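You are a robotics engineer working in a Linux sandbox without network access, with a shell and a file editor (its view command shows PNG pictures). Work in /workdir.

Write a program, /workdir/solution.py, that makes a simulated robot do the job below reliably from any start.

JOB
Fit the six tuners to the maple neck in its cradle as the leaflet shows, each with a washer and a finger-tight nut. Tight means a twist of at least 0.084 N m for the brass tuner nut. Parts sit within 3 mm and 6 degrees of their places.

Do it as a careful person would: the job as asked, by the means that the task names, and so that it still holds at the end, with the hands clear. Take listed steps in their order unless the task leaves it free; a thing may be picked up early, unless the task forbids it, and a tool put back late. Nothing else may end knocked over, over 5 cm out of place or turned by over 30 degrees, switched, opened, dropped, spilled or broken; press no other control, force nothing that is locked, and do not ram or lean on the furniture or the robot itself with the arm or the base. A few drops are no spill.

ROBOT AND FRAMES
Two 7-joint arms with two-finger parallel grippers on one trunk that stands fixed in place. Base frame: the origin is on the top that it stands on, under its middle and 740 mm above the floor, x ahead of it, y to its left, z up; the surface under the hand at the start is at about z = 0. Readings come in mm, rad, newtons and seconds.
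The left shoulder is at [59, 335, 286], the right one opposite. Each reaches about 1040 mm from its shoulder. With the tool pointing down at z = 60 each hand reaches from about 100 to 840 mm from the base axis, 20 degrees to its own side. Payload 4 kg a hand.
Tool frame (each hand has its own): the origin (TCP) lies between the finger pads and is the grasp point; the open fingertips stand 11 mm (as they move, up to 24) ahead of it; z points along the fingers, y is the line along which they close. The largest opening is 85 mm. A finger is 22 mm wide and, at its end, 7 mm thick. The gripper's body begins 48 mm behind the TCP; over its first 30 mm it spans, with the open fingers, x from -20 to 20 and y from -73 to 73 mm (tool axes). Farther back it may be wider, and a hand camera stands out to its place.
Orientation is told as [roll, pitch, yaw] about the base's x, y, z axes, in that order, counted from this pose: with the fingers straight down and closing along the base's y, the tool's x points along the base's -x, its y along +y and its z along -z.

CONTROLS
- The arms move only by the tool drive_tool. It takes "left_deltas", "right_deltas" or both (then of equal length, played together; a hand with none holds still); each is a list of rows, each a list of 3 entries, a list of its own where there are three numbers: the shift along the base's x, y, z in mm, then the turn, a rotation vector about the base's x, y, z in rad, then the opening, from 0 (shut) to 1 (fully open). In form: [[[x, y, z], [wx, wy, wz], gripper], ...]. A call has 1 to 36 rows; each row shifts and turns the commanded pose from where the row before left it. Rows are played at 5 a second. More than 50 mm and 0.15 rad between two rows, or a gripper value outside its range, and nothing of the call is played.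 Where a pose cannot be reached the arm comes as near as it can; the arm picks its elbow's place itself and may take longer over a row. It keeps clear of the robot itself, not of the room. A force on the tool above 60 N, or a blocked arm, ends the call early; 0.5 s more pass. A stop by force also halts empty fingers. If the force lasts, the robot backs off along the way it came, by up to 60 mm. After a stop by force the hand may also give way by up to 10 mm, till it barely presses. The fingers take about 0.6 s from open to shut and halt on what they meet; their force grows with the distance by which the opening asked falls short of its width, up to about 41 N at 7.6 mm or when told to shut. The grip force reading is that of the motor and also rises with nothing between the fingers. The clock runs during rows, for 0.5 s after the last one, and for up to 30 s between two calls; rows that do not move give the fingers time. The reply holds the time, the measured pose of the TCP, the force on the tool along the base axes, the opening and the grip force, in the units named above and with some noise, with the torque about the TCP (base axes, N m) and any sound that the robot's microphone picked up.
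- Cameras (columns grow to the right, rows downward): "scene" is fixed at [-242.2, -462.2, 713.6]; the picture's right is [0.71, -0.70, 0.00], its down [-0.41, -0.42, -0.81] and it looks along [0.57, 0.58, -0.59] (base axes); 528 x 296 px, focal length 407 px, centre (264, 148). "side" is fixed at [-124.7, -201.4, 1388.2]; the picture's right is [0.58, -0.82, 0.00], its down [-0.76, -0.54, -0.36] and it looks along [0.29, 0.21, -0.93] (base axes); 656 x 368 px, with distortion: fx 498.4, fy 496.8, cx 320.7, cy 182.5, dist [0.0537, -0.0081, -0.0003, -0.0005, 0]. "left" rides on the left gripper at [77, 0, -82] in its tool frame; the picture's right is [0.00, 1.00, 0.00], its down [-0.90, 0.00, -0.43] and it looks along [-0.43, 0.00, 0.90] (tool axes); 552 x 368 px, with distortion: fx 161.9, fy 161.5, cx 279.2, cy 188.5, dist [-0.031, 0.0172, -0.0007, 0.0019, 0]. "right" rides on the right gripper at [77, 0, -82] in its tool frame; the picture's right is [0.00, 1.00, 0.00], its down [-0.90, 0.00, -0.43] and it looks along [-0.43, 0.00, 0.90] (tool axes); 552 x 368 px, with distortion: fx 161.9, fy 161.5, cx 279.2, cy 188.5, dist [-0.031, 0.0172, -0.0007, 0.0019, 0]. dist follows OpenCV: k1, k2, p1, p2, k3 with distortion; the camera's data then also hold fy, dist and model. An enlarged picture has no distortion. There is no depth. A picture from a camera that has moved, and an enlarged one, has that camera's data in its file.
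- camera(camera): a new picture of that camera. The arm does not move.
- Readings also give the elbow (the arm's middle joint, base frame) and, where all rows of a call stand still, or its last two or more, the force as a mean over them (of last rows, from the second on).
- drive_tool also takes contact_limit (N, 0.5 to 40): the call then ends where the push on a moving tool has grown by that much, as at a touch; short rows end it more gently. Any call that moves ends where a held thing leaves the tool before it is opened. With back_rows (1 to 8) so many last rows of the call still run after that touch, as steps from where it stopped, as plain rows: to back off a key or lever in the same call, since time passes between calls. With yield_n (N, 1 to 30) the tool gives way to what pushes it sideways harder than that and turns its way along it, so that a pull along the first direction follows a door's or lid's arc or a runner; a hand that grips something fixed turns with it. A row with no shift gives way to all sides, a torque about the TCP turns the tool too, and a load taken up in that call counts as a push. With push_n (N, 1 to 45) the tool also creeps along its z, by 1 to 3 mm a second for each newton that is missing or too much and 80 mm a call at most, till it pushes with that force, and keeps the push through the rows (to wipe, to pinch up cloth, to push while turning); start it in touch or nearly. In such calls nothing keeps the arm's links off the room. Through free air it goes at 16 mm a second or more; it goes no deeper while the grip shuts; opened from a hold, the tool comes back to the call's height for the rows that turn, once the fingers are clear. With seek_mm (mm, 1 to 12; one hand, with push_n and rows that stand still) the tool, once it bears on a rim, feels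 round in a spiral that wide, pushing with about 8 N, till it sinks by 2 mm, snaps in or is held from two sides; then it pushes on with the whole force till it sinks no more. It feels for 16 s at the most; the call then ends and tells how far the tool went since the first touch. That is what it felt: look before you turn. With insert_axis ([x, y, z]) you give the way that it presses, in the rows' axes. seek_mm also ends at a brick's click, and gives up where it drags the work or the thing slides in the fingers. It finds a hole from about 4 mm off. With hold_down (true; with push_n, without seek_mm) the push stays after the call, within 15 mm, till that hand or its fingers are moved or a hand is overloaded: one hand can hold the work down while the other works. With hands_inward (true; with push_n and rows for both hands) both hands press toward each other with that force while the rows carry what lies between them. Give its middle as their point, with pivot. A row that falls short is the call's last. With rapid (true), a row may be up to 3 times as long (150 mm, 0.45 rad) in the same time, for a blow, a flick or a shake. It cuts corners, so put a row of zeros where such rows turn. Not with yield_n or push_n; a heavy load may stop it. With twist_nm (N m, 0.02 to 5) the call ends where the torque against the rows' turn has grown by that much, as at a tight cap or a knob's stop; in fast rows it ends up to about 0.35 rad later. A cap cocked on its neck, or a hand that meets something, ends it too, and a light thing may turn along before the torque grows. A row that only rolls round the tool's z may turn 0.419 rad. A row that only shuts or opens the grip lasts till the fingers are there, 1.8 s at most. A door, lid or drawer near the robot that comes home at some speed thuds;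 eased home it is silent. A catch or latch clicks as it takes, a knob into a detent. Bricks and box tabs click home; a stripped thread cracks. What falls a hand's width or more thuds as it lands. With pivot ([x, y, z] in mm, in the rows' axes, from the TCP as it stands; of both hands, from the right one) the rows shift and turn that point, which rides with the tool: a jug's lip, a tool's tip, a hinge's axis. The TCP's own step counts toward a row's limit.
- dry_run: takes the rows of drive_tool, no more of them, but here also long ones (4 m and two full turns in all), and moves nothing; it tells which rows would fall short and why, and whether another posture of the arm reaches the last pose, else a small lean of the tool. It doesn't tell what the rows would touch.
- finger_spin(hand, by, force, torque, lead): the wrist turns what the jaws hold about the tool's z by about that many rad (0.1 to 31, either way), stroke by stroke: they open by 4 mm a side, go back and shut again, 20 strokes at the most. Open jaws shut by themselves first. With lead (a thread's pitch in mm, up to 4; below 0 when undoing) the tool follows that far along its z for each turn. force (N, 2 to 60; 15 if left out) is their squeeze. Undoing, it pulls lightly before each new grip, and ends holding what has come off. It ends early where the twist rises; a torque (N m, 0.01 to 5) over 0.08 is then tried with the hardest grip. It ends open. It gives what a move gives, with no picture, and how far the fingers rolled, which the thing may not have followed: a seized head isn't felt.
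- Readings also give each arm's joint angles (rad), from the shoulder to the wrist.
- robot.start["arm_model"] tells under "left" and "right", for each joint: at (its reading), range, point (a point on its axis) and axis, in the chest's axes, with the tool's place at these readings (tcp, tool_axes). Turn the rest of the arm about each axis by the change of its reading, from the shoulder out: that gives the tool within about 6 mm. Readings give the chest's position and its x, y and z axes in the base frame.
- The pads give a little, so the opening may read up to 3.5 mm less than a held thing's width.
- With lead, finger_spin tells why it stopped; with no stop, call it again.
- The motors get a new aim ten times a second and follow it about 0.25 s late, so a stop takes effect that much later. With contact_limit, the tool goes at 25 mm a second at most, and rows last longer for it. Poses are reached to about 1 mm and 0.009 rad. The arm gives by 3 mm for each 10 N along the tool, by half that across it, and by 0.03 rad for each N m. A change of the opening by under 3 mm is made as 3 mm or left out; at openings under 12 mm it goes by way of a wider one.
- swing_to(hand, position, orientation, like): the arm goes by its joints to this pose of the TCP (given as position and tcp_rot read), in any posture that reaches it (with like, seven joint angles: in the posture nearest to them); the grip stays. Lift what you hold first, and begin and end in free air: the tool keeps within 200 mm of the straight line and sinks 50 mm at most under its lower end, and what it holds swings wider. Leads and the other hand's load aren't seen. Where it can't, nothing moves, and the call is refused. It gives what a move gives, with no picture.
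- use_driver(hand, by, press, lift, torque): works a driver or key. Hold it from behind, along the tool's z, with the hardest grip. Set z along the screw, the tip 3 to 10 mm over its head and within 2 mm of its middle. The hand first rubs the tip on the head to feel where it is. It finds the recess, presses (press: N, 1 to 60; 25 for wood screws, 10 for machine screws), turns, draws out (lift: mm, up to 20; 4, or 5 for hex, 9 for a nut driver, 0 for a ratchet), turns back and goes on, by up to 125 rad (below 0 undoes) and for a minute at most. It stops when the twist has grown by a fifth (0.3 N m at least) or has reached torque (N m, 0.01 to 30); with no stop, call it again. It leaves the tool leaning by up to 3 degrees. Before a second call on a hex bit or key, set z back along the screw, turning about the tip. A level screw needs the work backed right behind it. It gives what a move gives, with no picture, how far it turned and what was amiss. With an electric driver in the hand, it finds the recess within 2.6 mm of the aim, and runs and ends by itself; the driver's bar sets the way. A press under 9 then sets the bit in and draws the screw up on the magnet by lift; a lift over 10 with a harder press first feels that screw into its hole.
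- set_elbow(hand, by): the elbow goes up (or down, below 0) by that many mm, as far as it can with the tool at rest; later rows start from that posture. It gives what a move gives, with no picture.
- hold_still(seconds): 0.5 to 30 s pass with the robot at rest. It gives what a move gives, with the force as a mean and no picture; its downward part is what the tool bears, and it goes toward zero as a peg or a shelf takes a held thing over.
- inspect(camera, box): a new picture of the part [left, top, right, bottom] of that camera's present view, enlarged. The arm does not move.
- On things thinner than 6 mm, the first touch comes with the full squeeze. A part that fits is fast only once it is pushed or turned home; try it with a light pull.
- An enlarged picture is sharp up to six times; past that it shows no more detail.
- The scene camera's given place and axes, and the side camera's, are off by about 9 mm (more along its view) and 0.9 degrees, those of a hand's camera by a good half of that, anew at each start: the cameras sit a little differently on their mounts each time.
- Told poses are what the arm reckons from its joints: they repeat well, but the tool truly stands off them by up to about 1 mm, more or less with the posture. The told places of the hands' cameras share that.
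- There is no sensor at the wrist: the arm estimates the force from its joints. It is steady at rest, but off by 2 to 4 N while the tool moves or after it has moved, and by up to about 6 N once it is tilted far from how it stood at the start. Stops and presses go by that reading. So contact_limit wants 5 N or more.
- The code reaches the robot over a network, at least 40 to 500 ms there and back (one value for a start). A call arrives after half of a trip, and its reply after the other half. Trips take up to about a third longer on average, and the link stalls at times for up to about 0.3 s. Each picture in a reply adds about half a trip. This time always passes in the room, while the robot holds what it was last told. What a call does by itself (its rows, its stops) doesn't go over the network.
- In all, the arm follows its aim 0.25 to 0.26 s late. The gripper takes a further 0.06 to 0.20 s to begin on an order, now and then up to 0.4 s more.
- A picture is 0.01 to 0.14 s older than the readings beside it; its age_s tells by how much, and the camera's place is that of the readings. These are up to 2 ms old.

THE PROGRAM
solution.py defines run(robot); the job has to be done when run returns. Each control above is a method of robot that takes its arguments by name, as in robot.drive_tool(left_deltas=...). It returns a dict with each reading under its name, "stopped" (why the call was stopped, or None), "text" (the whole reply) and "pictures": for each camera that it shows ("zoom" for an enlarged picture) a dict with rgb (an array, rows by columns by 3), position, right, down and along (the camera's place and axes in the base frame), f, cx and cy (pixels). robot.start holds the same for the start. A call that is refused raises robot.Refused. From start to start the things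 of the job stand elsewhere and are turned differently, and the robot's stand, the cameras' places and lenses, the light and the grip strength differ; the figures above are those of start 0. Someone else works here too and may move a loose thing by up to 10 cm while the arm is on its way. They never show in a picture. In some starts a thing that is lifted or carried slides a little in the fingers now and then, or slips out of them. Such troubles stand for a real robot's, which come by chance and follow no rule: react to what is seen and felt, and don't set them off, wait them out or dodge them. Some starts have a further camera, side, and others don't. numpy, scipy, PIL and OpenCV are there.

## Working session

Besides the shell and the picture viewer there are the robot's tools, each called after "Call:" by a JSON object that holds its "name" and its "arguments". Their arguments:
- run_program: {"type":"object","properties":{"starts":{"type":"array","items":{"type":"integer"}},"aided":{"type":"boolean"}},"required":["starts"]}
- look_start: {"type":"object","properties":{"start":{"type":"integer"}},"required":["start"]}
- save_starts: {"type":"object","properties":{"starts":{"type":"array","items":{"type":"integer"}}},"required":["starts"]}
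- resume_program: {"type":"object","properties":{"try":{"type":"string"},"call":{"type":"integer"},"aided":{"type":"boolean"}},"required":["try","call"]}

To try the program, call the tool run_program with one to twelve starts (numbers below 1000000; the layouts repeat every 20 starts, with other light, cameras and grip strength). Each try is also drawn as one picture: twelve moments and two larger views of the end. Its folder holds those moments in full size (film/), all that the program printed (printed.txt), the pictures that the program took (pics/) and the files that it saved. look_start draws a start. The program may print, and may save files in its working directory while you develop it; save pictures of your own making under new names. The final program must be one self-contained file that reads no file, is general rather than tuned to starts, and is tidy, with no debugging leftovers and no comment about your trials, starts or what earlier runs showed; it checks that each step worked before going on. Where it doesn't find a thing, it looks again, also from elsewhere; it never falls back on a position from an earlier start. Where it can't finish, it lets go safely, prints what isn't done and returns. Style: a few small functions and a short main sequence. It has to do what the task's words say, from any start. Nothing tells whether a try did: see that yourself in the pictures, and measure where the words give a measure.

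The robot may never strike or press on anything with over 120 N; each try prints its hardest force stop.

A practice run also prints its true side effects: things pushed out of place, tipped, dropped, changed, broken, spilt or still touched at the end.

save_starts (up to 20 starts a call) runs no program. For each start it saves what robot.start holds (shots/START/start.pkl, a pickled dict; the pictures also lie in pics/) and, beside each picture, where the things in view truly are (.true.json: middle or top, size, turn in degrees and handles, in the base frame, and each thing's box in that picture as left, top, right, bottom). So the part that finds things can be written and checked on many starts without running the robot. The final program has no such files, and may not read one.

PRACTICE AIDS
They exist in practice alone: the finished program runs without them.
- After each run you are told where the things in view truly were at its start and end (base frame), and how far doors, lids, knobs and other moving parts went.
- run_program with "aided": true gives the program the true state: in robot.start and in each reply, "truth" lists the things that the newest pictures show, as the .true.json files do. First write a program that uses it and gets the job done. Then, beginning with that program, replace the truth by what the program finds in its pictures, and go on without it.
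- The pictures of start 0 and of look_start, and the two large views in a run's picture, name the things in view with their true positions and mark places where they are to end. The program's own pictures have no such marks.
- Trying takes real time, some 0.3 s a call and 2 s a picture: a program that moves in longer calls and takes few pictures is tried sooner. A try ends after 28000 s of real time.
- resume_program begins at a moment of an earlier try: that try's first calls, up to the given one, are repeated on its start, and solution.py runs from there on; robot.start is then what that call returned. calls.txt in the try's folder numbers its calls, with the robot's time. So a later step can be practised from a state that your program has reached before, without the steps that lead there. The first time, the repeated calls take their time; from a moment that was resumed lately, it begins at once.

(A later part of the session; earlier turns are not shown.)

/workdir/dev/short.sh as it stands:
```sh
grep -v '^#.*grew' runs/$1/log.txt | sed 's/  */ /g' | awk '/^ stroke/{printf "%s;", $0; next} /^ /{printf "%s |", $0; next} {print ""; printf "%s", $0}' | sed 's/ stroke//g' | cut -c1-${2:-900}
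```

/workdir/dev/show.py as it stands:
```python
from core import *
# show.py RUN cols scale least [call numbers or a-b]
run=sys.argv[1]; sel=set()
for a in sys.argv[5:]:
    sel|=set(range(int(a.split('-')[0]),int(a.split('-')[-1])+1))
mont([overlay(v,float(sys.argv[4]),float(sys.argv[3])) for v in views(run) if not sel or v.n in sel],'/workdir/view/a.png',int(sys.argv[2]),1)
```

Call:
{"name": "run_program", "arguments": {"starts": [0,1,2,3,4,5,6,7,8,9,16,17], "aided": true}}

```text
start 0: the program ran to its end; ended at 229 s after 85 calls; force stops 0; side effects: tn tuner5 is still touched; picture: runs/028_start0/film.png
truly, at the start (base frame, mm): fretted maple neck middle [415.0, 75.0, 15.0], turned -89.0 degrees; bass side tuner middle [321.0, 302.0, 22.0], turned -135.0 degrees; tuner washer middle [296.0, 123.0, 21.0], turned -93.0 degrees; bass side tuner middle [321.0, 428.0, 22.0], turned -177.0 degrees; tuner washer middle [294.0, 83.0, 21.0], turned -93.0 degrees; bass side tuner middle [175.0, 526.0, 22.0], turned -33.0 degrees; tuner washer middle [292.0, 43.0, 21.0], turned -93.0 degrees; treble side tuner middle [291.0, 615.0, 22.0], turned -121.0 degrees; tuner washer middle [290.0, 3.0, 21.0], turned -93.0 degrees; treble side tuner middle [264.0, 557.0, 22.0], turned -76.0 degrees; tuner washer middle [288.0, -37.0, 21.0], turned -93.0 degrees; treble side tuner middle [129.0, 399.0, 22.0], turned -150.0 degrees; tuner washer middle [286.0, -77.0, 21.0], turned -93.0 degrees; brass tuner nut middle [338.0, 121.0, 23.0], turned -93.0 degrees; brass tuner nut middle [336.0, 81.0, 23.0], turned -93.0 degrees; brass tuner nut middle [334.0, 41.0, 23.0], turned -93.0 degrees
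truly, at the end (base frame, mm): fretted maple neck middle [415.0, 75.0, 15.0], turned -89.0 degrees; bass side tuner middle [247.0, 251.0, 36.0], turned -91.0 degrees; tuner washer middle [296.0, 123.0, 21.0], turned -93.0 degrees; bass side tuner middle [321.0, 428.0, 22.0], turned -177.0 degrees; tuner washer middle [294.0, 83.0, 21.0], turned -93.0 degrees; bass side tuner middle [175.0, 526.0, 22.0], turned -33.0 degrees; tuner washer middle [292.0, 43.0, 21.0], turned -93.0 degrees; treble side tuner middle [291.0, 615.0, 22.0], turned -121.0 degrees; tuner washer middle [290.0, 3.0, 21.0], turned -93.0 degrees; treble side tuner middle [264.0, 557.0, 22.0], turned -76.0 degrees; tuner washer middle [288.0, -37.0, 21.0], turned -93.0 degrees; treble side tuner middle [157.0, 815.0, 200.0], turned 128.0 degrees; tuner washer middle [286.0, -77.0, 21.0], turned -93.0 degrees; brass tuner nut middle [338.0, 121.0, 23.0], turned -93.0 degrees; brass tuner nut middle [336.0, 81.0, 23.0], turned -93.0 degrees; brass tuner nut middle [334.0, 41.0, 23.0], turned -93.0 degrees
Traceback (most recent call last): | run | run | succeeds | fit_tuners | succeeds | fit_tuner | seat_tuner | travel | unwind | call | call | _answer | Refused: it found n
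real 202 calls 85

start 1: the program ran to its end; ended at 1418 s after 641 calls; force stops 0; side effects: none; picture: runs/028_start1/film.png
truly, at the start (base frame, mm): fretted maple neck middle [419.0, 314.0, 15.0], turned -89.0 degrees; bass side tuner middle [328.0, 489.0, 22.0], turned 105.0 degrees; tuner washer middle [284.0, 368.0, 21.0], turned -91.0 degrees; bass side tuner middle [318.0, 752.0, 22.0], turned 155.0 degrees; tuner washer middle [284.0, 328.0, 21.0], turned -91.0 degrees; bass side tuner middle [41.0, 733.0, 22.0], turned -78.0 degrees; tuner washer middle [284.0, 288.0, 21.0], turned -91.0 degrees; treble side tuner middle [164.0, 876.0, 22.0], turned 53.0 degrees; tuner washer middle [283.0, 248.0, 21.0], turned -91.0 degrees; treble side tuner middle [109.0, 633.0, 22.0], turned 178.0 degrees; tuner washer middle [283.0, 208.0, 21.0], turned -91.0 degrees; treble side tuner middle [338.0, 844.0, 22.0], turned -168.0 degrees; tuner washer middle [283.0, 168.0, 21.0], turned -91.0 degrees; brass tuner nut middle [326.0, 367.0, 23.0], turned -91.0 degrees; brass tuner nut middle [326.0, 327.0, 23.0], turned -91.0 degrees; brass tuner nut middle [326.0, 287.0, 23.0], turned -91.0 degrees
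truly, at the end (base frame, mm): fretted maple neck middle [206.0, 317.0, 40.0], turned -90.0 degrees; bass side tuner middle [246.0, 501.0, 36.0], turned -93.0 degrees; tuner washer middle [229.0, 589.0, 40.0], turned -90.0 degrees; bass side tuner middle [246.0, 543.0, 36.0], turned -92.0 degrees; tuner washer middle [185.0, 589.0, 40.0], turned -89.0 degrees; bass side tuner middle [246.0, 585.0, 36.0], turned -91.0 degrees; tuner washer middle [229.0, 547.0, 40.0], turned -90.0 degrees; treble side tuner middle [168.0, 502.0, 36.0], turned -91.0 degrees; tuner washer middle [185.0, 547.0, 40.0], turned -98.0 degrees; treble side tuner middle [168.0, 544.0, 36.0], turned -93.0 degrees; tuner washer middle [228.0, 505.0, 40.0], turned -104.0 degrees; treble side tuner middle [168.0, 586.0, 36.0], turned -93.0 degrees; tuner washer middle [185.0, 505.0, 40.0], turned -45.0 degrees; brass tuner nut middle [229.0, 589.0, 44.0], turned -132.0 degrees; brass tuner nut middle [185.0, 589.0, 44.0], turned -133.0 degrees; brass tuner nut middle [229.0, 547.0, 44.0], turned -132.0 degrees
Setback: a tuner is not where it was.
All six tuners are fitted.
real 890 calls 641

start 2: the program ran to its end; ended at 1425 s after 786 calls; force stops 0; side effects: none; picture: runs/028_start2/film.png
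truly, at the start (base frame, mm): fretted maple neck middle [371.0, 273.0, 15.0], turned -91.0 degrees; bass side tuner middle [125.0, 690.0, 22.0], turned -101.0 degrees; tuner washer middle [249.0, 440.0, 21.0], turned -93.0 degrees; bass side tuner middle [282.0, 821.0, 22.0], turned -79.0 degrees; tuner washer middle [247.0, 400.0, 21.0], turned -93.0 degrees; bass side tuner middle [272.0, 513.0, 22.0], turned 125.0 degrees; tuner washer middle [245.0, 360.0, 21.0], turned -93.0 degrees; treble side tuner middle [-38.0, 663.0, 22.0], turned -58.0 degrees; tuner washer middle [242.0, 320.0, 21.0], turned -93.0 degrees; treble side tuner middle [242.0, 673.0, 22.0], turned 22.0 degrees; tuner washer middle [240.0, 280.0, 21.0], turned -93.0 degrees; treble side tuner middle [167.0, 822.0, 22.0], turned 161.0 degrees; tuner washer middle [238.0, 240.0, 21.0], turned -93.0 degrees; brass tuner nut middle [291.0, 438.0, 23.0], turned -93.0 degrees; brass tuner nut middle [289.0, 398.0, 23.0], turned -93.0 degrees; brass tuner nut middle [287.0, 358.0, 23.0], turned -93.0 degrees
truly, at the end (base frame, mm): fretted maple neck middle [157.0, 318.0, 40.0], turned -90.0 degrees; bass side tuner middle [196.0, 585.0, 36.0], turned -92.0 degrees; tuner washer middle [179.0, 589.0, 40.0], turned -91.0 degrees; bass side tuner middle [196.0, 501.0, 36.0], turned -92.0 degrees; tuner washer middle [135.0, 589.0, 40.0], turned -87.0 degrees; bass side tuner middle [196.0, 543.0, 36.0], turned -93.0 degrees; tuner washer middle [179.0, 547.0, 40.0], turned -94.0 degrees; treble side tuner middle [117.0, 544.0, 36.0], turned -93.0 degrees; tuner washer middle [135.0, 547.0, 40.0], turned -84.0 degrees; treble side tuner middle [117.0, 586.0, 36.0], turned -93.0 degrees;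 tuner washer middle [179.0, 506.0, 40.0], turned -82.0 degrees; treble side tuner middle [117.0, 502.0, 36.0], turned -92.0 degrees; tuner washer middle [135.0, 505.0, 40.0], turned -98.0 degrees; brass tuner nut middle [179.0, 589.0, 44.0], turned -135.0 degrees; brass tuner nut middle [135.0, 589.0, 44.0], turned -137.0 degrees; brass tuner nut middle [179.0, 547.0, 44.0], turned -134.0 degrees
Setback: a tuner is not where it was.
All six tuners are fitted.
real 1008 calls 786

start 3: the program ran to its end; ended at 473 s after 159 calls; force stops 0; side effects: none; picture: runs/028_start3/film.png
truly, at the start (base frame, mm): fretted maple neck middle [467.0, 45.0, 15.0], turned -88.0 degrees; bass side tuner middle [156.0, 302.0, 22.0], turned -153.0 degrees; tuner washer middle [346.0, 80.0, 21.0], turned -90.0 degrees; bass side tuner middle [260.0, 443.0, 22.0], turned 57.0 degrees; tuner washer middle [346.0, 40.0, 21.0], turned -90.0 degrees; bass side tuner middle [148.0, 583.0, 22.0], turned 91.0 degrees; tuner washer middle [346.0, 0.0, 21.0], turned -90.0 degrees; treble side tuner middle [374.0, 438.0, 22.0], turned -14.0 degrees; tuner washer middle [346.0, -40.0, 21.0], turned -90.0 degrees; treble side tuner middle [358.0, 190.0, 22.0], turned -47.0 degrees; tuner washer middle [346.0, -80.0, 21.0], turned -90.0 degrees; treble side tuner middle [300.0, 546.0, 22.0], turned 172.0 degrees; tuner washer middle [346.0, -120.0, 21.0], turned -90.0 degrees; brass tuner nut middle [388.0, 80.0, 23.0], turned -90.0 degrees; brass tuner nut middle [388.0, 40.0, 23.0], turned -90.0 degrees; brass tuner nut middle [388.0, 0.0, 23.0], turned -90.0 degrees
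truly, at the end (base frame, mm): fretted maple neck middle [467.0, 45.0, 15.0], turned -88.0 degrees; bass side tuner middle [122.0, 278.0, 11.0], turned -74.0 degrees; tuner washer middle [346.0, 80.0, 21.0], turned -90.0 degrees; bass side tuner middle [260.0, 443.0, 22.0], turned 57.0 degrees; tuner washer middle [346.0, 40.0, 21.0], turned -90.0 degrees; bass side tuner middle [148.0, 583.0, 22.0], turned 91.0 degrees; tuner washer middle [346.0, 0.0, 21.0], turned -90.0 degrees; treble side tuner middle [374.0, 438.0, 22.0], turned -14.0 degrees; tuner washer middle [346.0, -40.0, 21.0], turned -90.0 degrees; treble side tuner middle [218.0, 201.0, 36.0], turned -90.0 degrees; tuner washer middle [346.0, -80.0, 21.0], turned -90.0 degrees; treble side tuner middle [300.0, 546.0, 22.0], turned 172.0 degrees; tuner washer middle [346.0, -120.0, 21.0], turned -90.0 degrees; brass tuner nut middle [388.0, 80.0, 23.0], turned -90.0 degrees; brass tuner nut middle [388.0, 40.0, 23.0], turned -90.0 degrees; brass tuner nut middle [388.0, 0.0, 23.0], turned -90.0 degrees
Setback: a part slipped out of the fingers.
Setback: a tuner is out of reach.
Traceback (most recent call last): | run | run | succeeds | fit_tuners | count_tuners | hunt | look | travel | drive | drive | call | call | _answer | Refused: row 1 step
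real 364 calls 159

start 4: the program ran to its end; ended at 1225 s after 605 calls; force stops 0; side effects: none; picture: runs/028_start4/film.png
truly, at the start (base frame, mm): fretted maple neck middle [412.0, 358.0, 15.0], turned -90.0 degrees; bass side tuner middle [299.0, 538.0, 22.0], turned 24.0 degrees; tuner washer middle [292.0, 377.0, 21.0], turned -89.0 degrees; bass side tuner middle [362.0, 841.0, 22.0], turned 20.0 degrees; tuner washer middle [292.0, 337.0, 21.0], turned -89.0 degrees; bass side tuner middle [382.0, 762.0, 22.0], turned -104.0 degrees; tuner washer middle [293.0, 297.0, 21.0], turned -89.0 degrees; treble side tuner middle [266.0, 852.0, 22.0], turned -105.0 degrees; tuner washer middle [294.0, 257.0, 21.0], turned -89.0 degrees; treble side tuner middle [22.0, 659.0, 22.0], turned -53.0 degrees; tuner washer middle [294.0, 217.0, 21.0], turned -89.0 degrees; treble side tuner middle [24.0, 750.0, 22.0], turned -20.0 degrees; tuner washer middle [295.0, 177.0, 21.0], turned -89.0 degrees; brass tuner nut middle [334.0, 378.0, 23.0], turned -89.0 degrees; brass tuner nut middle [334.0, 338.0, 23.0], turned -89.0 degrees; brass tuner nut middle [335.0, 298.0, 23.0], turned -89.0 degrees
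truly, at the end (base frame, mm): fretted maple neck middle [207.0, 367.0, 40.0], turned -90.0 degrees; bass side tuner middle [246.0, 551.0, 36.0], turned -93.0 degrees; tuner washer middle [229.0, 639.0, 40.0], turned -90.0 degrees; bass side tuner middle [246.0, 635.0, 36.0], turned -91.0 degrees; tuner washer middle [185.0, 639.0, 40.0], turned -86.0 degrees; bass side tuner middle [246.0, 593.0, 36.0], turned -93.0 degrees; tuner washer middle [229.0, 597.0, 40.0], turned -88.0 degrees; treble side tuner middle [168.0, 636.0, 36.0], turned -93.0 degrees; tuner washer middle [185.0, 597.0, 40.0], turned -76.0 degrees; treble side tuner middle [168.0, 552.0, 36.0], turned -92.0 degrees; tuner washer middle [229.0, 555.0, 40.0], turned -87.0 degrees; treble side tuner middle [167.0, 594.0, 36.0], turned -92.0 degrees; tuner washer middle [185.0, 555.0, 40.0], turned -95.0 degrees; brass tuner nut middle [229.0, 639.0, 44.0], turned -130.0 degrees; brass tuner nut middle [185.0, 639.0, 44.0], turned -132.0 degrees; brass tuner nut middle [229.0, 597.0, 44.0], turned -132.0 degrees
All six tuners are fitted.
real 793 calls 605

start 5: the program ran to its end; ended at 1665 s after 662 calls; force stops 0; side effects: none; picture: runs/028_start5/film.png
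truly, at the start (base frame, mm): fretted maple neck middle [462.0, -28.0, 15.0], turned -90.0 degrees; bass side tuner middle [153.0, 285.0, 22.0], turned 166.0 degrees; tuner washer middle [336.0, 93.0, 21.0], turned -91.0 degrees; bass side tuner middle [204.0, 554.0, 22.0], turned -8.0 degrees; tuner washer middle [335.0, 53.0, 21.0], turned -91.0 degrees; bass side tuner middle [380.0, 168.0, 22.0], turned -85.0 degrees; tuner washer middle [335.0, 13.0, 21.0], turned -91.0 degrees; treble side tuner middle [264.0, 569.0, 22.0], turned 22.0 degrees; tuner washer middle [334.0, -27.0, 21.0], turned -91.0 degrees; treble side tuner middle [278.0, 414.0, 22.0], turned 7.0 degrees; tuner washer middle [333.0, -67.0, 21.0], turned -91.0 degrees; treble side tuner middle [333.0, 428.0, 22.0], turned 180.0 degrees; tuner washer middle [333.0, -107.0, 21.0], turned -91.0 degrees; brass tuner nut middle [378.0, 92.0, 23.0], turned -91.0 degrees; brass tuner nut middle [377.0, 52.0, 23.0], turned -91.0 degrees; brass tuner nut middle [377.0, 12.0, 23.0], turned -91.0 degrees
truly, at the end (base frame, mm): fretted maple neck middle [257.0, 18.0, 40.0], turned -90.0 degrees; bass side tuner middle [297.0, 202.0, 36.0], turned -90.0 degrees; tuner washer middle [279.0, 290.0, 40.0], turned 33.0 degrees; bass side tuner middle [296.0, 285.0, 36.0], turned -92.0 degrees; tuner washer middle [235.0, 289.0, 40.0], turned -97.0 degrees; bass side tuner middle [296.0, 243.0, 36.0], turned -92.0 degrees; tuner washer middle [279.0, 248.0, 40.0], turned -25.0 degrees; treble side tuner middle [217.0, 286.0, 36.0], turned -93.0 degrees; tuner washer middle [235.0, 247.0, 40.0], turned 42.0 degrees; treble side tuner middle [218.0, 243.0, 36.0], turned -91.0 degrees; tuner washer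 middle [279.0, 205.0, 40.0], turned -93.0 degrees; treble side tuner middle [218.0, 202.0, 36.0], turned -91.0 degrees; tuner washer middle [235.0, 205.0, 40.0], turned 26.0 degrees; brass tuner nut middle [279.0, 289.0, 44.0], turned -11.0 degrees; brass tuner nut middle [235.0, 289.0, 44.0], turned -118.0 degrees; brass tuner nut middle [279.0, 247.0, 44.0], turned -42.0 degrees
All six tuners are fitted.
real 985 calls 662

start 6: the program ran to its end; ended at 646 s after 321 calls; force stops 0; side effects: none; picture: runs/028_start6/film.png
truly, at the start (base frame, mm): fretted maple neck middle [465.0, 113.0, 15.0], turned -89.0 degrees; bass side tuner middle [368.0, 307.0, 22.0], turned 76.0 degrees; tuner washer middle [336.0, 174.0, 21.0], turned -88.0 degrees; bass side tuner middle [460.0, 502.0, 22.0], turned -123.0 degrees; tuner washer middle [338.0, 134.0, 21.0], turned -88.0 degrees; bass side tuner middle [555.0, 465.0, 22.0], turned -18.0 degrees; tuner washer middle [339.0, 94.0, 21.0], turned -88.0 degrees; treble side tuner middle [30.0, 481.0, 22.0], turned -47.0 degrees; tuner washer middle [341.0, 54.0, 21.0], turned -88.0 degrees; treble side tuner middle [304.0, 502.0, 22.0], turned 91.0 degrees; tuner washer middle [342.0, 14.0, 21.0], turned -88.0 degrees; treble side tuner middle [122.0, 437.0, 22.0], turned -33.0 degrees; tuner washer middle [344.0, -26.0, 21.0], turned -88.0 degrees; brass tuner nut middle [378.0, 176.0, 23.0], turned -88.0 degrees; brass tuner nut middle [380.0, 136.0, 23.0], turned -88.0 degrees; brass tuner nut middle [381.0, 96.0, 23.0], turned -88.0 degrees
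truly, at the end (base frame, mm): fretted maple neck middle [257.0, 118.0, 40.0], turned -90.0 degrees; bass side tuner middle [297.0, 301.0, 36.0], turned -91.0 degrees; tuner washer middle [251.0, 316.0, 40.0], turned -66.0 degrees; bass side tuner middle [297.0, 343.0, 36.0], turned -91.0 degrees; tuner washer middle [338.0, 134.0, 21.0], turned -88.0 degrees; bass side tuner middle [297.0, 385.0, 36.0], turned -90.0 degrees; tuner washer middle [339.0, 94.0, 21.0], turned -88.0 degrees; treble side tuner middle [218.0, 301.0, 36.0], turned -89.0 degrees; tuner washer middle [341.0, 54.0, 21.0], turned -88.0 degrees; treble side tuner middle [218.0, 344.0, 36.0], turned -90.0 degrees; tuner washer middle [342.0, 14.0, 21.0], turned -88.0 degrees; treble side tuner middle [218.0, 386.0, 36.0], turned -90.0 degrees; tuner washer middle [344.0, -26.0, 21.0], turned -88.0 degrees; brass tuner nut middle [378.0, 176.0, 23.0], turned -88.0 degrees; brass tuner nut middle [380.0, 136.0, 23.0], turned -88.0 degrees; brass tuner nut middle [381.0, 96.0, 23.0], turned -88.0 degrees
Setback: a washer is not where it was.
Setback: a part slipped out of the fingers.
Setback: the fingers missed a washer.
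Setback: the fingers missed a washer.
Setback: a washer cannot be brought onto its post.
Not done: the washers, the nuts
real 371 calls 321

start 7: the program ran to its end; ended at 1992 s after 719 calls; force stops 0; side effects: none; picture: runs/028_start7/film.png
truly, at the start (base frame, mm): fretted maple neck middle [471.0, -26.0, 15.0], turned -89.0 degrees; bass side tuner middle [376.0, 180.0, 22.0], turned 4.0 degrees; tuner washer middle [340.0, 61.0, 21.0], turned -90.0 degrees; bass side tuner middle [118.0, 232.0, 22.0], turned 117.0 degrees; tuner washer middle [340.0, 21.0, 21.0], turned -90.0 degrees; bass side tuner middle [430.0, 475.0, 22.0], turned 11.0 degrees; tuner washer middle [340.0, -19.0, 21.0], turned -90.0 degrees; treble side tuner middle [210.0, 396.0, 22.0], turned -174.0 degrees; tuner washer middle [340.0, -59.0, 21.0], turned -90.0 degrees; treble side tuner middle [386.0, 324.0, 22.0], turned 104.0 degrees; tuner washer middle [340.0, -99.0, 21.0], turned -90.0 degrees; treble side tuner middle [272.0, 511.0, 22.0], turned 0.0 degrees; tuner washer middle [340.0, -139.0, 21.0], turned -90.0 degrees; brass tuner nut middle [382.0, 61.0, 23.0], turned -90.0 degrees; brass tuner nut middle [382.0, 21.0, 23.0], turned -90.0 degrees; brass tuner nut middle [382.0, -19.0, 23.0], turned -90.0 degrees
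truly, at the end (base frame, mm): fretted maple neck middle [257.0, 18.0, 40.0], turned -90.0 degrees; bass side tuner middle [296.0, 243.0, 36.0], turned -92.0 degrees; tuner washer middle [278.0, 290.0, 40.0], turned 23.0 degrees; bass side tuner middle [296.0, 201.0, 36.0], turned -91.0 degrees; tuner washer middle [235.0, 289.0, 40.0], turned -92.0 degrees; bass side tuner middle [296.0, 286.0, 36.0], turned -91.0 degrees; tuner washer middle [278.0, 248.0, 40.0], turned -15.0 degrees; treble side tuner middle [217.0, 243.0, 36.0], turned -91.0 degrees; tuner washer middle [235.0, 247.0, 40.0], turned -117.0 degrees; treble side tuner middle [217.0, 202.0, 36.0], turned -92.0 degrees; tuner washer middle [279.0, 205.0, 40.0], turned -90.0 degrees; treble side tuner middle [217.0, 286.0, 36.0], turned -93.0 degrees; tuner washer middle [234.0, 205.0, 40.0], turned 179.0 degrees; brass tuner nut middle [279.0, 289.0, 44.0], turned 4.0 degrees; brass tuner nut middle [235.0, 289.0, 44.0], turned -122.0 degrees; brass tuner nut middle [279.0, 247.0, 44.0], turned -58.0 degrees
Setback: a part slipped out of the fingers.
Setback: a part slipped out of the fingers.
All six tuners are fitted.
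real 1233 calls 719

start 8: the program ran to its end; ended at 146 s after 35 calls; force stops 0; side effects: none; picture: runs/028_start8/film.png
truly, at the start (base frame, mm): fretted maple neck middle [424.0, 68.0, 15.0], turned -90.0 degrees; bass side tuner middle [460.0, 490.0, 22.0], turned 12.0 degrees; tuner washer middle [305.0, 126.0, 21.0], turned -92.0 degrees; bass side tuner middle [188.0, 550.0, 22.0], turned 75.0 degrees; tuner washer middle [304.0, 86.0, 21.0], turned -92.0 degrees; bass side tuner middle [273.0, 521.0, 22.0], turned 19.0 degrees; tuner washer middle [303.0, 46.0, 21.0], turned -92.0 degrees; treble side tuner middle [326.0, 271.0, 22.0], turned -42.0 degrees; tuner washer middle [301.0, 6.0, 21.0], turned -92.0 degrees; treble side tuner middle [104.0, 197.0, 22.0], turned -146.0 degrees; tuner washer middle [300.0, -34.0, 21.0], turned -92.0 degrees; treble side tuner middle [229.0, 439.0, 22.0], turned -47.0 degrees; tuner washer middle [299.0, -74.0, 21.0], turned -92.0 degrees; brass tuner nut middle [347.0, 125.0, 23.0], turned -92.0 degrees; brass tuner nut middle [346.0, 85.0, 23.0], turned -92.0 degrees; brass tuner nut middle [345.0, 45.0, 23.0], turned -92.0 degrees
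truly, at the end (base frame, mm): fretted maple neck middle [424.0, 68.0, 15.0], turned -90.0 degrees; bass side tuner middle [460.0, 490.0, 22.0], turned 12.0 degrees; tuner washer middle [305.0, 126.0, 21.0], turned -92.0 degrees; bass side tuner middle [188.0, 550.0, 22.0], turned 75.0 degrees; tuner washer middle [304.0, 86.0, 21.0], turned -92.0 degrees; bass side tuner middle [273.0, 521.0, 22.0], turned 19.0 degrees; tuner washer middle [303.0, 46.0, 21.0], turned -92.0 degrees; treble side tuner middle [326.0, 271.0, 22.0], turned -42.0 degrees; tuner washer middle [301.0, 6.0, 21.0], turned -92.0 degrees; treble side tuner middle [104.0, 197.0, 22.0], turned -146.0 degrees; tuner washer middle [300.0, -34.0, 21.0], turned -92.0 degrees; treble side tuner middle [229.0, 439.0, 22.0], turned -47.0 degrees; tuner washer middle [299.0, -74.0, 21.0], turned -92.0 degrees; brass tuner nut middle [347.0, 125.0, 23.0], turned -92.0 degrees; brass tuner nut middle [346.0, 85.0, 23.0], turned -92.0 degrees; brass tuner nut middle [345.0, 45.0, 23.0], turned -92.0 degrees
Setback: the left hand did not get to its place.
Not done: finding the parts, the tuners, the neck, the washers, the nuts
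real 127 calls 35

start 9: the program ran to its end; ended at 519 s after 249 calls; force stops 0; side effects: none; picture: runs/028_start9/film.png
truly, at the start (base frame, mm): fretted maple neck middle [434.0, 30.0, 15.0], turned -90.0 degrees; bass side tuner middle [194.0, 432.0, 22.0], turned 85.0 degrees; tuner washer middle [314.0, 102.0, 21.0], turned -91.0 degrees; bass side tuner middle [301.0, 601.0, 22.0], turned -74.0 degrees; tuner washer middle [313.0, 62.0, 21.0], turned -91.0 degrees; bass side tuner middle [248.0, 503.0, 22.0], turned -125.0 degrees; tuner washer middle [313.0, 22.0, 21.0], turned -91.0 degrees; treble side tuner middle [334.0, 358.0, 22.0], turned -39.0 degrees; tuner washer middle [312.0, -18.0, 21.0], turned -91.0 degrees; treble side tuner middle [129.0, 224.0, 22.0], turned -10.0 degrees; tuner washer middle [312.0, -58.0, 21.0], turned -91.0 degrees; treble side tuner middle [396.0, 448.0, 22.0], turned 117.0 degrees; tuner washer middle [311.0, -98.0, 21.0], turned -91.0 degrees; brass tuner nut middle [356.0, 101.0, 23.0], turned -91.0 degrees; brass tuner nut middle [355.0, 61.0, 23.0], turned -91.0 degrees; brass tuner nut middle [355.0, 21.0, 23.0], turned -91.0 degrees
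truly, at the end (base frame, mm): fretted maple neck middle [434.0, 30.0, 15.0], turned -90.0 degrees; bass side tuner middle [246.0, 252.0, 36.0], turned -91.0 degrees; tuner washer middle [314.0, 102.0, 21.0], turned -91.0 degrees; bass side tuner middle [247.0, 336.0, 36.0], turned -90.0 degrees; tuner washer middle [313.0, 62.0, 21.0], turned -91.0 degrees; bass side tuner middle [247.0, 294.0, 36.0], turned -90.0 degrees; tuner washer middle [313.0, 22.0, 21.0], turned -91.0 degrees; treble side tuner middle [167.0, 336.0, 36.0], turned -90.0 degrees; tuner washer middle [312.0, -18.0, 21.0], turned -91.0 degrees; treble side tuner middle [168.0, 252.0, 36.0], turned -90.0 degrees; tuner washer middle [312.0, -58.0, 21.0], turned -91.0 degrees; treble side tuner middle [167.0, 294.0, 36.0], turned -90.0 degrees; tuner washer middle [311.0, -98.0, 21.0], turned -91.0 degrees; brass tuner nut middle [356.0, 101.0, 23.0], turned -91.0 degrees; brass tuner nut middle [355.0, 61.0, 23.0], turned -91.0 degrees; brass tuner nut middle [355.0, 21.0, 23.0], turned -91.0 degrees
Setback: a part slipped out of the fingers.
Setback: a tuner has slid in the fingers.
Traceback (most recent call last): | run | run | succeeds | fit_neck | succeeds | move_neck | take_neck | drive | call | call | _answer | Refused: give rows for one hand,
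real 366 calls 249

start 16: the program ran to its end; ended at 126 s after 55 calls; force stops 0; side effects: tn tuner3 is still touched; picture: runs/028_start16/film.png
truly, at the start (base frame, mm): fretted maple neck middle [369.0, 312.0, 15.0], turned -90.0 degrees; bass side tuner middle [-19.0, 678.0, 22.0], turned 162.0 degrees; tuner washer middle [252.0, 460.0, 21.0], turned -92.0 degrees; bass side tuner middle [8.0, 598.0, 22.0], turned 57.0 degrees; tuner washer middle [250.0, 420.0, 21.0], turned -92.0 degrees; bass side tuner middle [207.0, 819.0, 22.0], turned -26.0 degrees; tuner washer middle [248.0, 380.0, 21.0], turned -92.0 degrees; treble side tuner middle [272.0, 555.0, 22.0], turned -42.0 degrees; tuner washer middle [247.0, 340.0, 21.0], turned -92.0 degrees; treble side tuner middle [131.0, 773.0, 22.0], turned 60.0 degrees; tuner washer middle [245.0, 300.0, 21.0], turned -92.0 degrees; treble side tuner middle [129.0, 917.0, 22.0], turned 148.0 degrees; tuner washer middle [243.0, 260.0, 21.0], turned -92.0 degrees; brass tuner nut middle [294.0, 458.0, 23.0], turned -92.0 degrees; brass tuner nut middle [292.0, 418.0, 23.0], turned -92.0 degrees; brass tuner nut middle [290.0, 378.0, 23.0], turned -92.0 degrees
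truly, at the end (base frame, mm): fretted maple neck middle [369.0, 312.0, 15.0], turned -90.0 degrees; bass side tuner middle [-19.0, 678.0, 22.0], turned 162.0 degrees; tuner washer middle [252.0, 460.0, 21.0], turned -92.0 degrees; bass side tuner middle [8.0, 598.0, 22.0], turned 57.0 degrees; tuner washer middle [250.0, 420.0, 21.0], turned -92.0 degrees; bass side tuner middle [207.0, 819.0, 22.0], turned -26.0 degrees; tuner washer middle [248.0, 380.0, 21.0], turned -92.0 degrees; treble side tuner middle [146.0, 820.0, 215.0], turned 156.0 degrees; tuner washer middle [247.0, 340.0, 21.0], turned -92.0 degrees; treble side tuner middle [131.0, 773.0, 22.0], turned 60.0 degrees; tuner washer middle [245.0, 300.0, 21.0], turned -92.0 degrees; treble side tuner middle [129.0, 917.0, 22.0], turned 148.0 degrees; tuner washer middle [243.0, 260.0, 21.0], turned -92.0 degrees; brass tuner nut middle [294.0, 458.0, 23.0], turned -92.0 degrees; brass tuner nut middle [292.0, 418.0, 23.0], turned -92.0 degrees; brass tuner nut middle [290.0, 378.0, 23.0], turned -92.0 degrees
Traceback (most recent call last): | run | run | succeeds | fit_tuners | succeeds | fit_tuner | seat_tuner | travel | unwind | call | call | _answer | Refused: it found n
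real 147 calls 55

start 17: the program ran to its end; ended at 1318 s after 637 calls; force stops 0; side effects: none; picture: runs/028_start17/film.png
truly, at the start (base frame, mm): fretted maple neck middle [417.0, 298.0, 15.0], turned -90.0 degrees; bass side tuner middle [297.0, 463.0, 22.0], turned -67.0 degrees; tuner washer middle [288.0, 364.0, 21.0], turned -86.0 degrees; bass side tuner middle [305.0, 645.0, 22.0], turned -68.0 degrees; tuner washer middle [290.0, 325.0, 21.0], turned -86.0 degrees; bass side tuner middle [194.0, 759.0, 22.0], turned 104.0 degrees; tuner washer middle [293.0, 285.0, 21.0], turned -86.0 degrees; treble side tuner middle [63.0, 588.0, 22.0], turned 118.0 degrees; tuner washer middle [295.0, 245.0, 21.0], turned -86.0 degrees; treble side tuner middle [278.0, 766.0, 22.0], turned 83.0 degrees; tuner washer middle [298.0, 205.0, 21.0], turned -86.0 degrees; treble side tuner middle [343.0, 901.0, 22.0], turned -64.0 degrees; tuner washer middle [300.0, 165.0, 21.0], turned -86.0 degrees; brass tuner nut middle [329.0, 367.0, 23.0], turned -86.0 degrees; brass tuner nut middle [332.0, 327.0, 23.0], turned -86.0 degrees; brass tuner nut middle [335.0, 287.0, 23.0], turned -86.0 degrees
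truly, at the end (base frame, mm): fretted maple neck middle [207.0, 318.0, 40.0], turned -90.0 degrees; bass side tuner middle [246.0, 501.0, 36.0], turned -91.0 degrees; tuner washer middle [229.0, 589.0, 40.0], turned -90.0 degrees; bass side tuner middle [246.0, 543.0, 36.0], turned -93.0 degrees; tuner washer middle [185.0, 589.0, 40.0], turned -88.0 degrees; bass side tuner middle [246.0, 585.0, 36.0], turned -91.0 degrees; tuner washer middle [229.0, 547.0, 40.0], turned -91.0 degrees; treble side tuner middle [167.0, 544.0, 36.0], turned -93.0 degrees; tuner washer middle [185.0, 548.0, 40.0], turned -93.0 degrees; treble side tuner middle [167.0, 586.0, 36.0], turned -92.0 degrees; tuner washer middle [228.0, 505.0, 40.0], turned -89.0 degrees; treble side tuner middle [168.0, 502.0, 36.0], turned -91.0 degrees; tuner washer middle [185.0, 505.0, 40.0], turned 122.0 degrees; brass tuner nut middle [229.0, 589.0, 44.0], turned -125.0 degrees; brass tuner nut middle [185.0, 589.0, 44.0], turned -125.0 degrees; brass tuner nut middle [229.0, 547.0, 44.0], turned -125.0 degrees
All six tuners are fitted.
real 832 calls 637
```

```bash
cd /workdir; for s in 0 16 8; do echo "== $s"; grep -v 'grew' runs/028_start$s/log.txt | sed 's/  */ /g' | tail -7 | cut -c1-420; done
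```

```text
== 0
 set 0.77 [ 0.17 0.25 0.26 -0.32 0.56 -0.22]
tuner [140.89 384.39 0. 119.08] left [-135. 33.] [184.54 254.16 14. 180. ]
 pick 0.60 [ 1.51 -0.17 0. 1.55 0. 0. ]
 width 8.5
UNWIND [-0.604, 0.476, -0.508, 2.416, 2.943, -0.773, -0.531]
#85 swing_to REFUSED it found no way there; nothing moved
Traceback (most recent call last): | run | run | succeeds | fit_tuners | succeeds | fit_tuner | seat_tuner | travel | unwind | call | call | _answer | Refused: it found no way there; nothing moved
== 16
count: nest 0.78 [] 6
tuner [ 280.85 572. 0. -131.26] left [-165. 0.] [135.73 597.5 14. 179.88]
 pick 0.74 [ 1.66 0.81 0. -0.43 0. 0. ]
 width 9.0
UNWIND [1.388, -0.295, 2.697, 2.34, 0.241, 0.536, -2.281]
#55 swing_to REFUSED it found no way there; nothing moved
Traceback (most recent call last): | run | run | succeeds | fit_tuners | succeeds | fit_tuner | seat_tuner | travel | unwind | call | call | _answer | Refused: it found no way there; nothing moved
== 8
#21 drive_tool {'left_deltas': 24} t 74.1 ('l', [40.2, -2.4, 276.1], [0.0, 0.0, 1.709], 'F', [1.4, -0.1, 0.4], 'T', [0.06, 0.31, 0.03], 'w', 85.2, 0.0) ["left hand out of reach, approached as far as the arm can: row 22 (row 22: the arm would meet the robot's body; short by 36.0 mm and 0.07 rad)"]
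UNWIND [-0.497, -0.312, -1.778, 1.833, -0.321, 1.258, 0.244]
 [-1.377, 0.468, 0.03, 1.501, -0.009, 1.173, 0.005] 0.7307589729207312
#28 drive_tool {'left_deltas': 29} t 124.1 ('l', [31.8, 33.6, 277.9], [-0.004, -0.002, 1.676], 'F', [1.5, 0.3, -0.7], 'T', [0.04, 0.36, 0.1], 'w', 85.2, 0.1) ["left hand out of reach, approached as far as the arm can: row 25 (row 25: the arm would meet the robot's body; short by 12.0 mm and 0.017 rad)"]
Setback: the left hand did not get to its place.
# 28 124.1
Not done: finding the parts, the tuners, the neck, the washers, the nuts
```

```bash
cd /workdir; for s in 3 6 7 9; do echo "== $s"; grep -v ' dry ' runs/028_start$s/log.txt | sed 's/  */ /g' | grep -B3 -A2 Setback | cut -c1-200 | head -24; done
```

```text
== 3
 pick 0.53 [ 0.09 -0.27 0. -1.01 0. 0. ]
 width 9.0
#89 drive_tool {'right_deltas': 11} t 227.9 ('r', [174.9, 294.1, 112.4], [-0.005, -0.269, 2.556], 'F', [0.3, 1.2, 0.3], 'T', [-0.17, 0.2, 0.17], 'w', 0.0, 17.1) ['stopped in row 4 (right hand): the he
Setback: a part slipped out of the fingers.
# 89 227.9
count: nest 0.82 [(1, -1)] 4
 hunt 0.67 [138.73 301.94 12.5 -75.85 -5.29 92.08]
 hunt 0.56 [140.15 301.61 23.38 30.25 -84.4 -14.89] 0.60 [136.92 301.6 13.4 -70.67 -4.84 85.61]
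Setback: a tuner is out of reach.
# 106 274.6
count: nest 0.82 [(1, -1)] 4
== 6
 hunt 0.79 [362.05 35.68 21.6 2.08 0. 0. ] 0.64 [362.02 35.89 21.6 2.12 0. 0. ]
washer (-22, -42) right [180. -0.] [234.39 305.72 45.31 0. ] 199 345.7
 pick 0.07 [-1.36 5.31 0. 0.82]
Setback: a washer is not where it was.
# 203 355.5
 neck 0.62 [ 1.29 -0.53 -0.4 ]
--
 pick 0.66 [ 0.45 1.15 0. -0.69]
 width 15.5 [ 0.04 0. -0.64]
#250 drive_tool {'left_deltas': 10} t 458.6 ('l', [239.3, 303.0, 112.7], [0.004, 0.206, -0.508], 'F', [0.2, 0.4, 1.6], 'T', [-0.1, 0.02, 0.03], 'w', 0.0, 27.1) ['stopped in row 10 (left hand): the hel
Setback: a part slipped out of the fingers.
# 250 458.6
 neck 0.56 [ 0.62 -0.65 -0.75]
--
washer (-22, -42) right [180. -0.] [234.39 305.72 45.31 0. ] 264 479.6
 pick 0.71 [ 0.43 -0.09 0. -1.11]
 width 0.0 [ 0.5 0.16 -1.49]
Setback: the fingers missed a washer.
# 273 514.0
 neck 0.58 [ 0.62 -0.53 -0.49]
--
washer (-22, -42) right [180. -0.] [234.39 305.72 45.31 0. ] 292 562.0
 pick 0.74 [ 1.08 0.92 0. -0.16]
 width 0.0 [ 0.17 -0.26 -1.81]
== 7
 pick 0.69 [ 1.54 1.69 0. -0.66 0. 0. ]
 width 9.1
#131 drive_tool {'left_deltas': 15} t 319.2 ('l', [322.2, 190.8, 111.7], [0.004, -0.158, -2.22], 'F', [1.6, -0.1, 0.2], 'T', [0.19, 0.13, -0.09], 'w', 0.0, 17.4) ['stopped in row 8 (left hand): the he
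Setback: a part slipped out of the fingers.
# 131 319.2
count: nest 0.78 [(1, -1), (1, 0), (-1, -1)] 2
--
 pick 0.64 [ 1.09 0.02 0. -0.36 0. 0. ]
 width 8.7
#179 drive_tool {'left_deltas': 15} t 390.6 ('l', [258.0, 408.0, 112.0], [0.004, 0.258, 1.279], 'F', [-0.4, 1.3, -1.4], 'T', [0.16, 0.03, -0.03], 'w', 0.0, 17.8) ['stopped in row 7 (left hand): the he
Setback: a part slipped out of the fingers.
# 179 390.6
count: nest 0.76 [(1, -1), (1, 0), (-1, -1), (-1, 0), (-1, 1)] 0
== 9
 pick 0.68 [ 1.37 -1.08 0. 0.99 0. 0. ]
 width 8.1
#104 drive_tool {'left_deltas': 10} t 252.6 ('l', [292.1, 339.4, 112.7], [0.0, 0.476, 1.128], 'F', [0.6, -2.0, -1.1], 'T', [0.02, 0.38, -0.01], 'w', 0.0, 31.9) ['stopped in row 5 (left hand): the held
Setback: a part slipped out of the fingers.
# 104 252.6
count: nest 0.83 [(1, -1), (-1, -1)] 3
--
 pick 0.50 [-1.35 -0.38 0. -0.1 0. 0. ]
 width 9.2
 in hand 0.35 [-0.74 -3.75 -0.04 -4.48 0.01 -0. ] nest 0.71 [ 0.49 -0.17 0.21]
Setback: a tuner has slid in the fingers.
# 167 340.8
UNWIND [1.59, 0.963, 2.014, 2.496, -0.871, 1.319, -1.141]
```

```bash
cd /workdir; grep -v ' dry ' runs/028_start6/log.txt | sed 's/  */ /g' | awk '/washer \(/{f=1} f' | head -22 | cut -c1-170; python3 - <<'E'
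import pickle
C=pickle.load(open('/workdir/runs/028_start6/calls.pkl','rb')); last={}
for i,(n,k,r) in enumerate(C,1):
    if i>190:
        w=sorted(tuple(t['centre']) for t in r.get('truth') or [] if 'washer' in t['name'] and not(330<t['centre'][0]<350 and t['centre'][2]==21))
        if w and w!=last: print(i,w); last=w
E
cd dev; python3 show.py 028_start6 3 .8 .45 200-262
```

```text
washer (-22, -42) right [180. -0.] [234.39 305.72 45.31 0. ] 199 345.7
 pick 0.07 [-1.36 5.31 0. 0.82]
Setback: a washer is not where it was.
# 203 355.5
 neck 0.62 [ 1.29 -0.53 -0.4 ]
 washer on post 0.22 [ 0.33 -0.12 -1.04 -0.78]
#211 drive_tool {'left_deltas': 13} t 374.4 ('l', [308.8, 47.9, 191.3], [0.0, -0.024, 2.182], 'F', [-0.1, 0.2, 0.2], 'T', [-0.05, -0.12, 0.07], 'w', 85.3, 0.1) ['left han
UNWIND [3.061, -0.806, 1.628, 1.916, 0.827, 1.312, -0.744]
 [-1.368, 0.468, 0.042, 1.503, -0.016, 1.171, 0.012] 0.7187705575732556
 hunt 0.82 [336.28 173.61 32.32 9.98 0. 0. ] 0.84 [335.83 173.44 23.74 40.57 0. 0. ]
washer (-22, -42) left [-120. 12.] [234.39 305.72 45.31 90. ] 243 444.7
 pick 0.66 [ 0.45 1.15 0. -0.69]
 width 15.5 [ 0.04 0. -0.64]
#250 drive_tool {'left_deltas': 10} t 458.6 ('l', [239.3, 303.0, 112.7], [0.004, 0.206, -0.508], 'F', [0.2, 0.4, 1.6], 'T', [-0.1, 0.02, 0.03], 'w', 0.0, 27.1) ['stopped 
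Setback: a part slipped out of the fingers.
# 250 458.6
 neck 0.56 [ 0.62 -0.65 -0.75]
 washer on post 0.20 [ 0.34 -0.27 -1.01 0.08]
 hunt 0.87 [251.04 316.64 41.84 39.71 0. 0. ] 0.81 [250.84 316.71 42.17 20.61 0. 0. ]
washer (-22, -42) right [180. -0.] [234.39 305.72 45.31 0. ] 264 479.6
 pick 0.71 [ 0.43 -0.09 0. -1.11]
 width 0.0 [ 0.5 0.16 -1.49]
250 [(251.0, 316.0, 40.0)]
274 [(251.0, 317.0, 40.0)]
302 [(251.0, 316.0, 40.0)]
```

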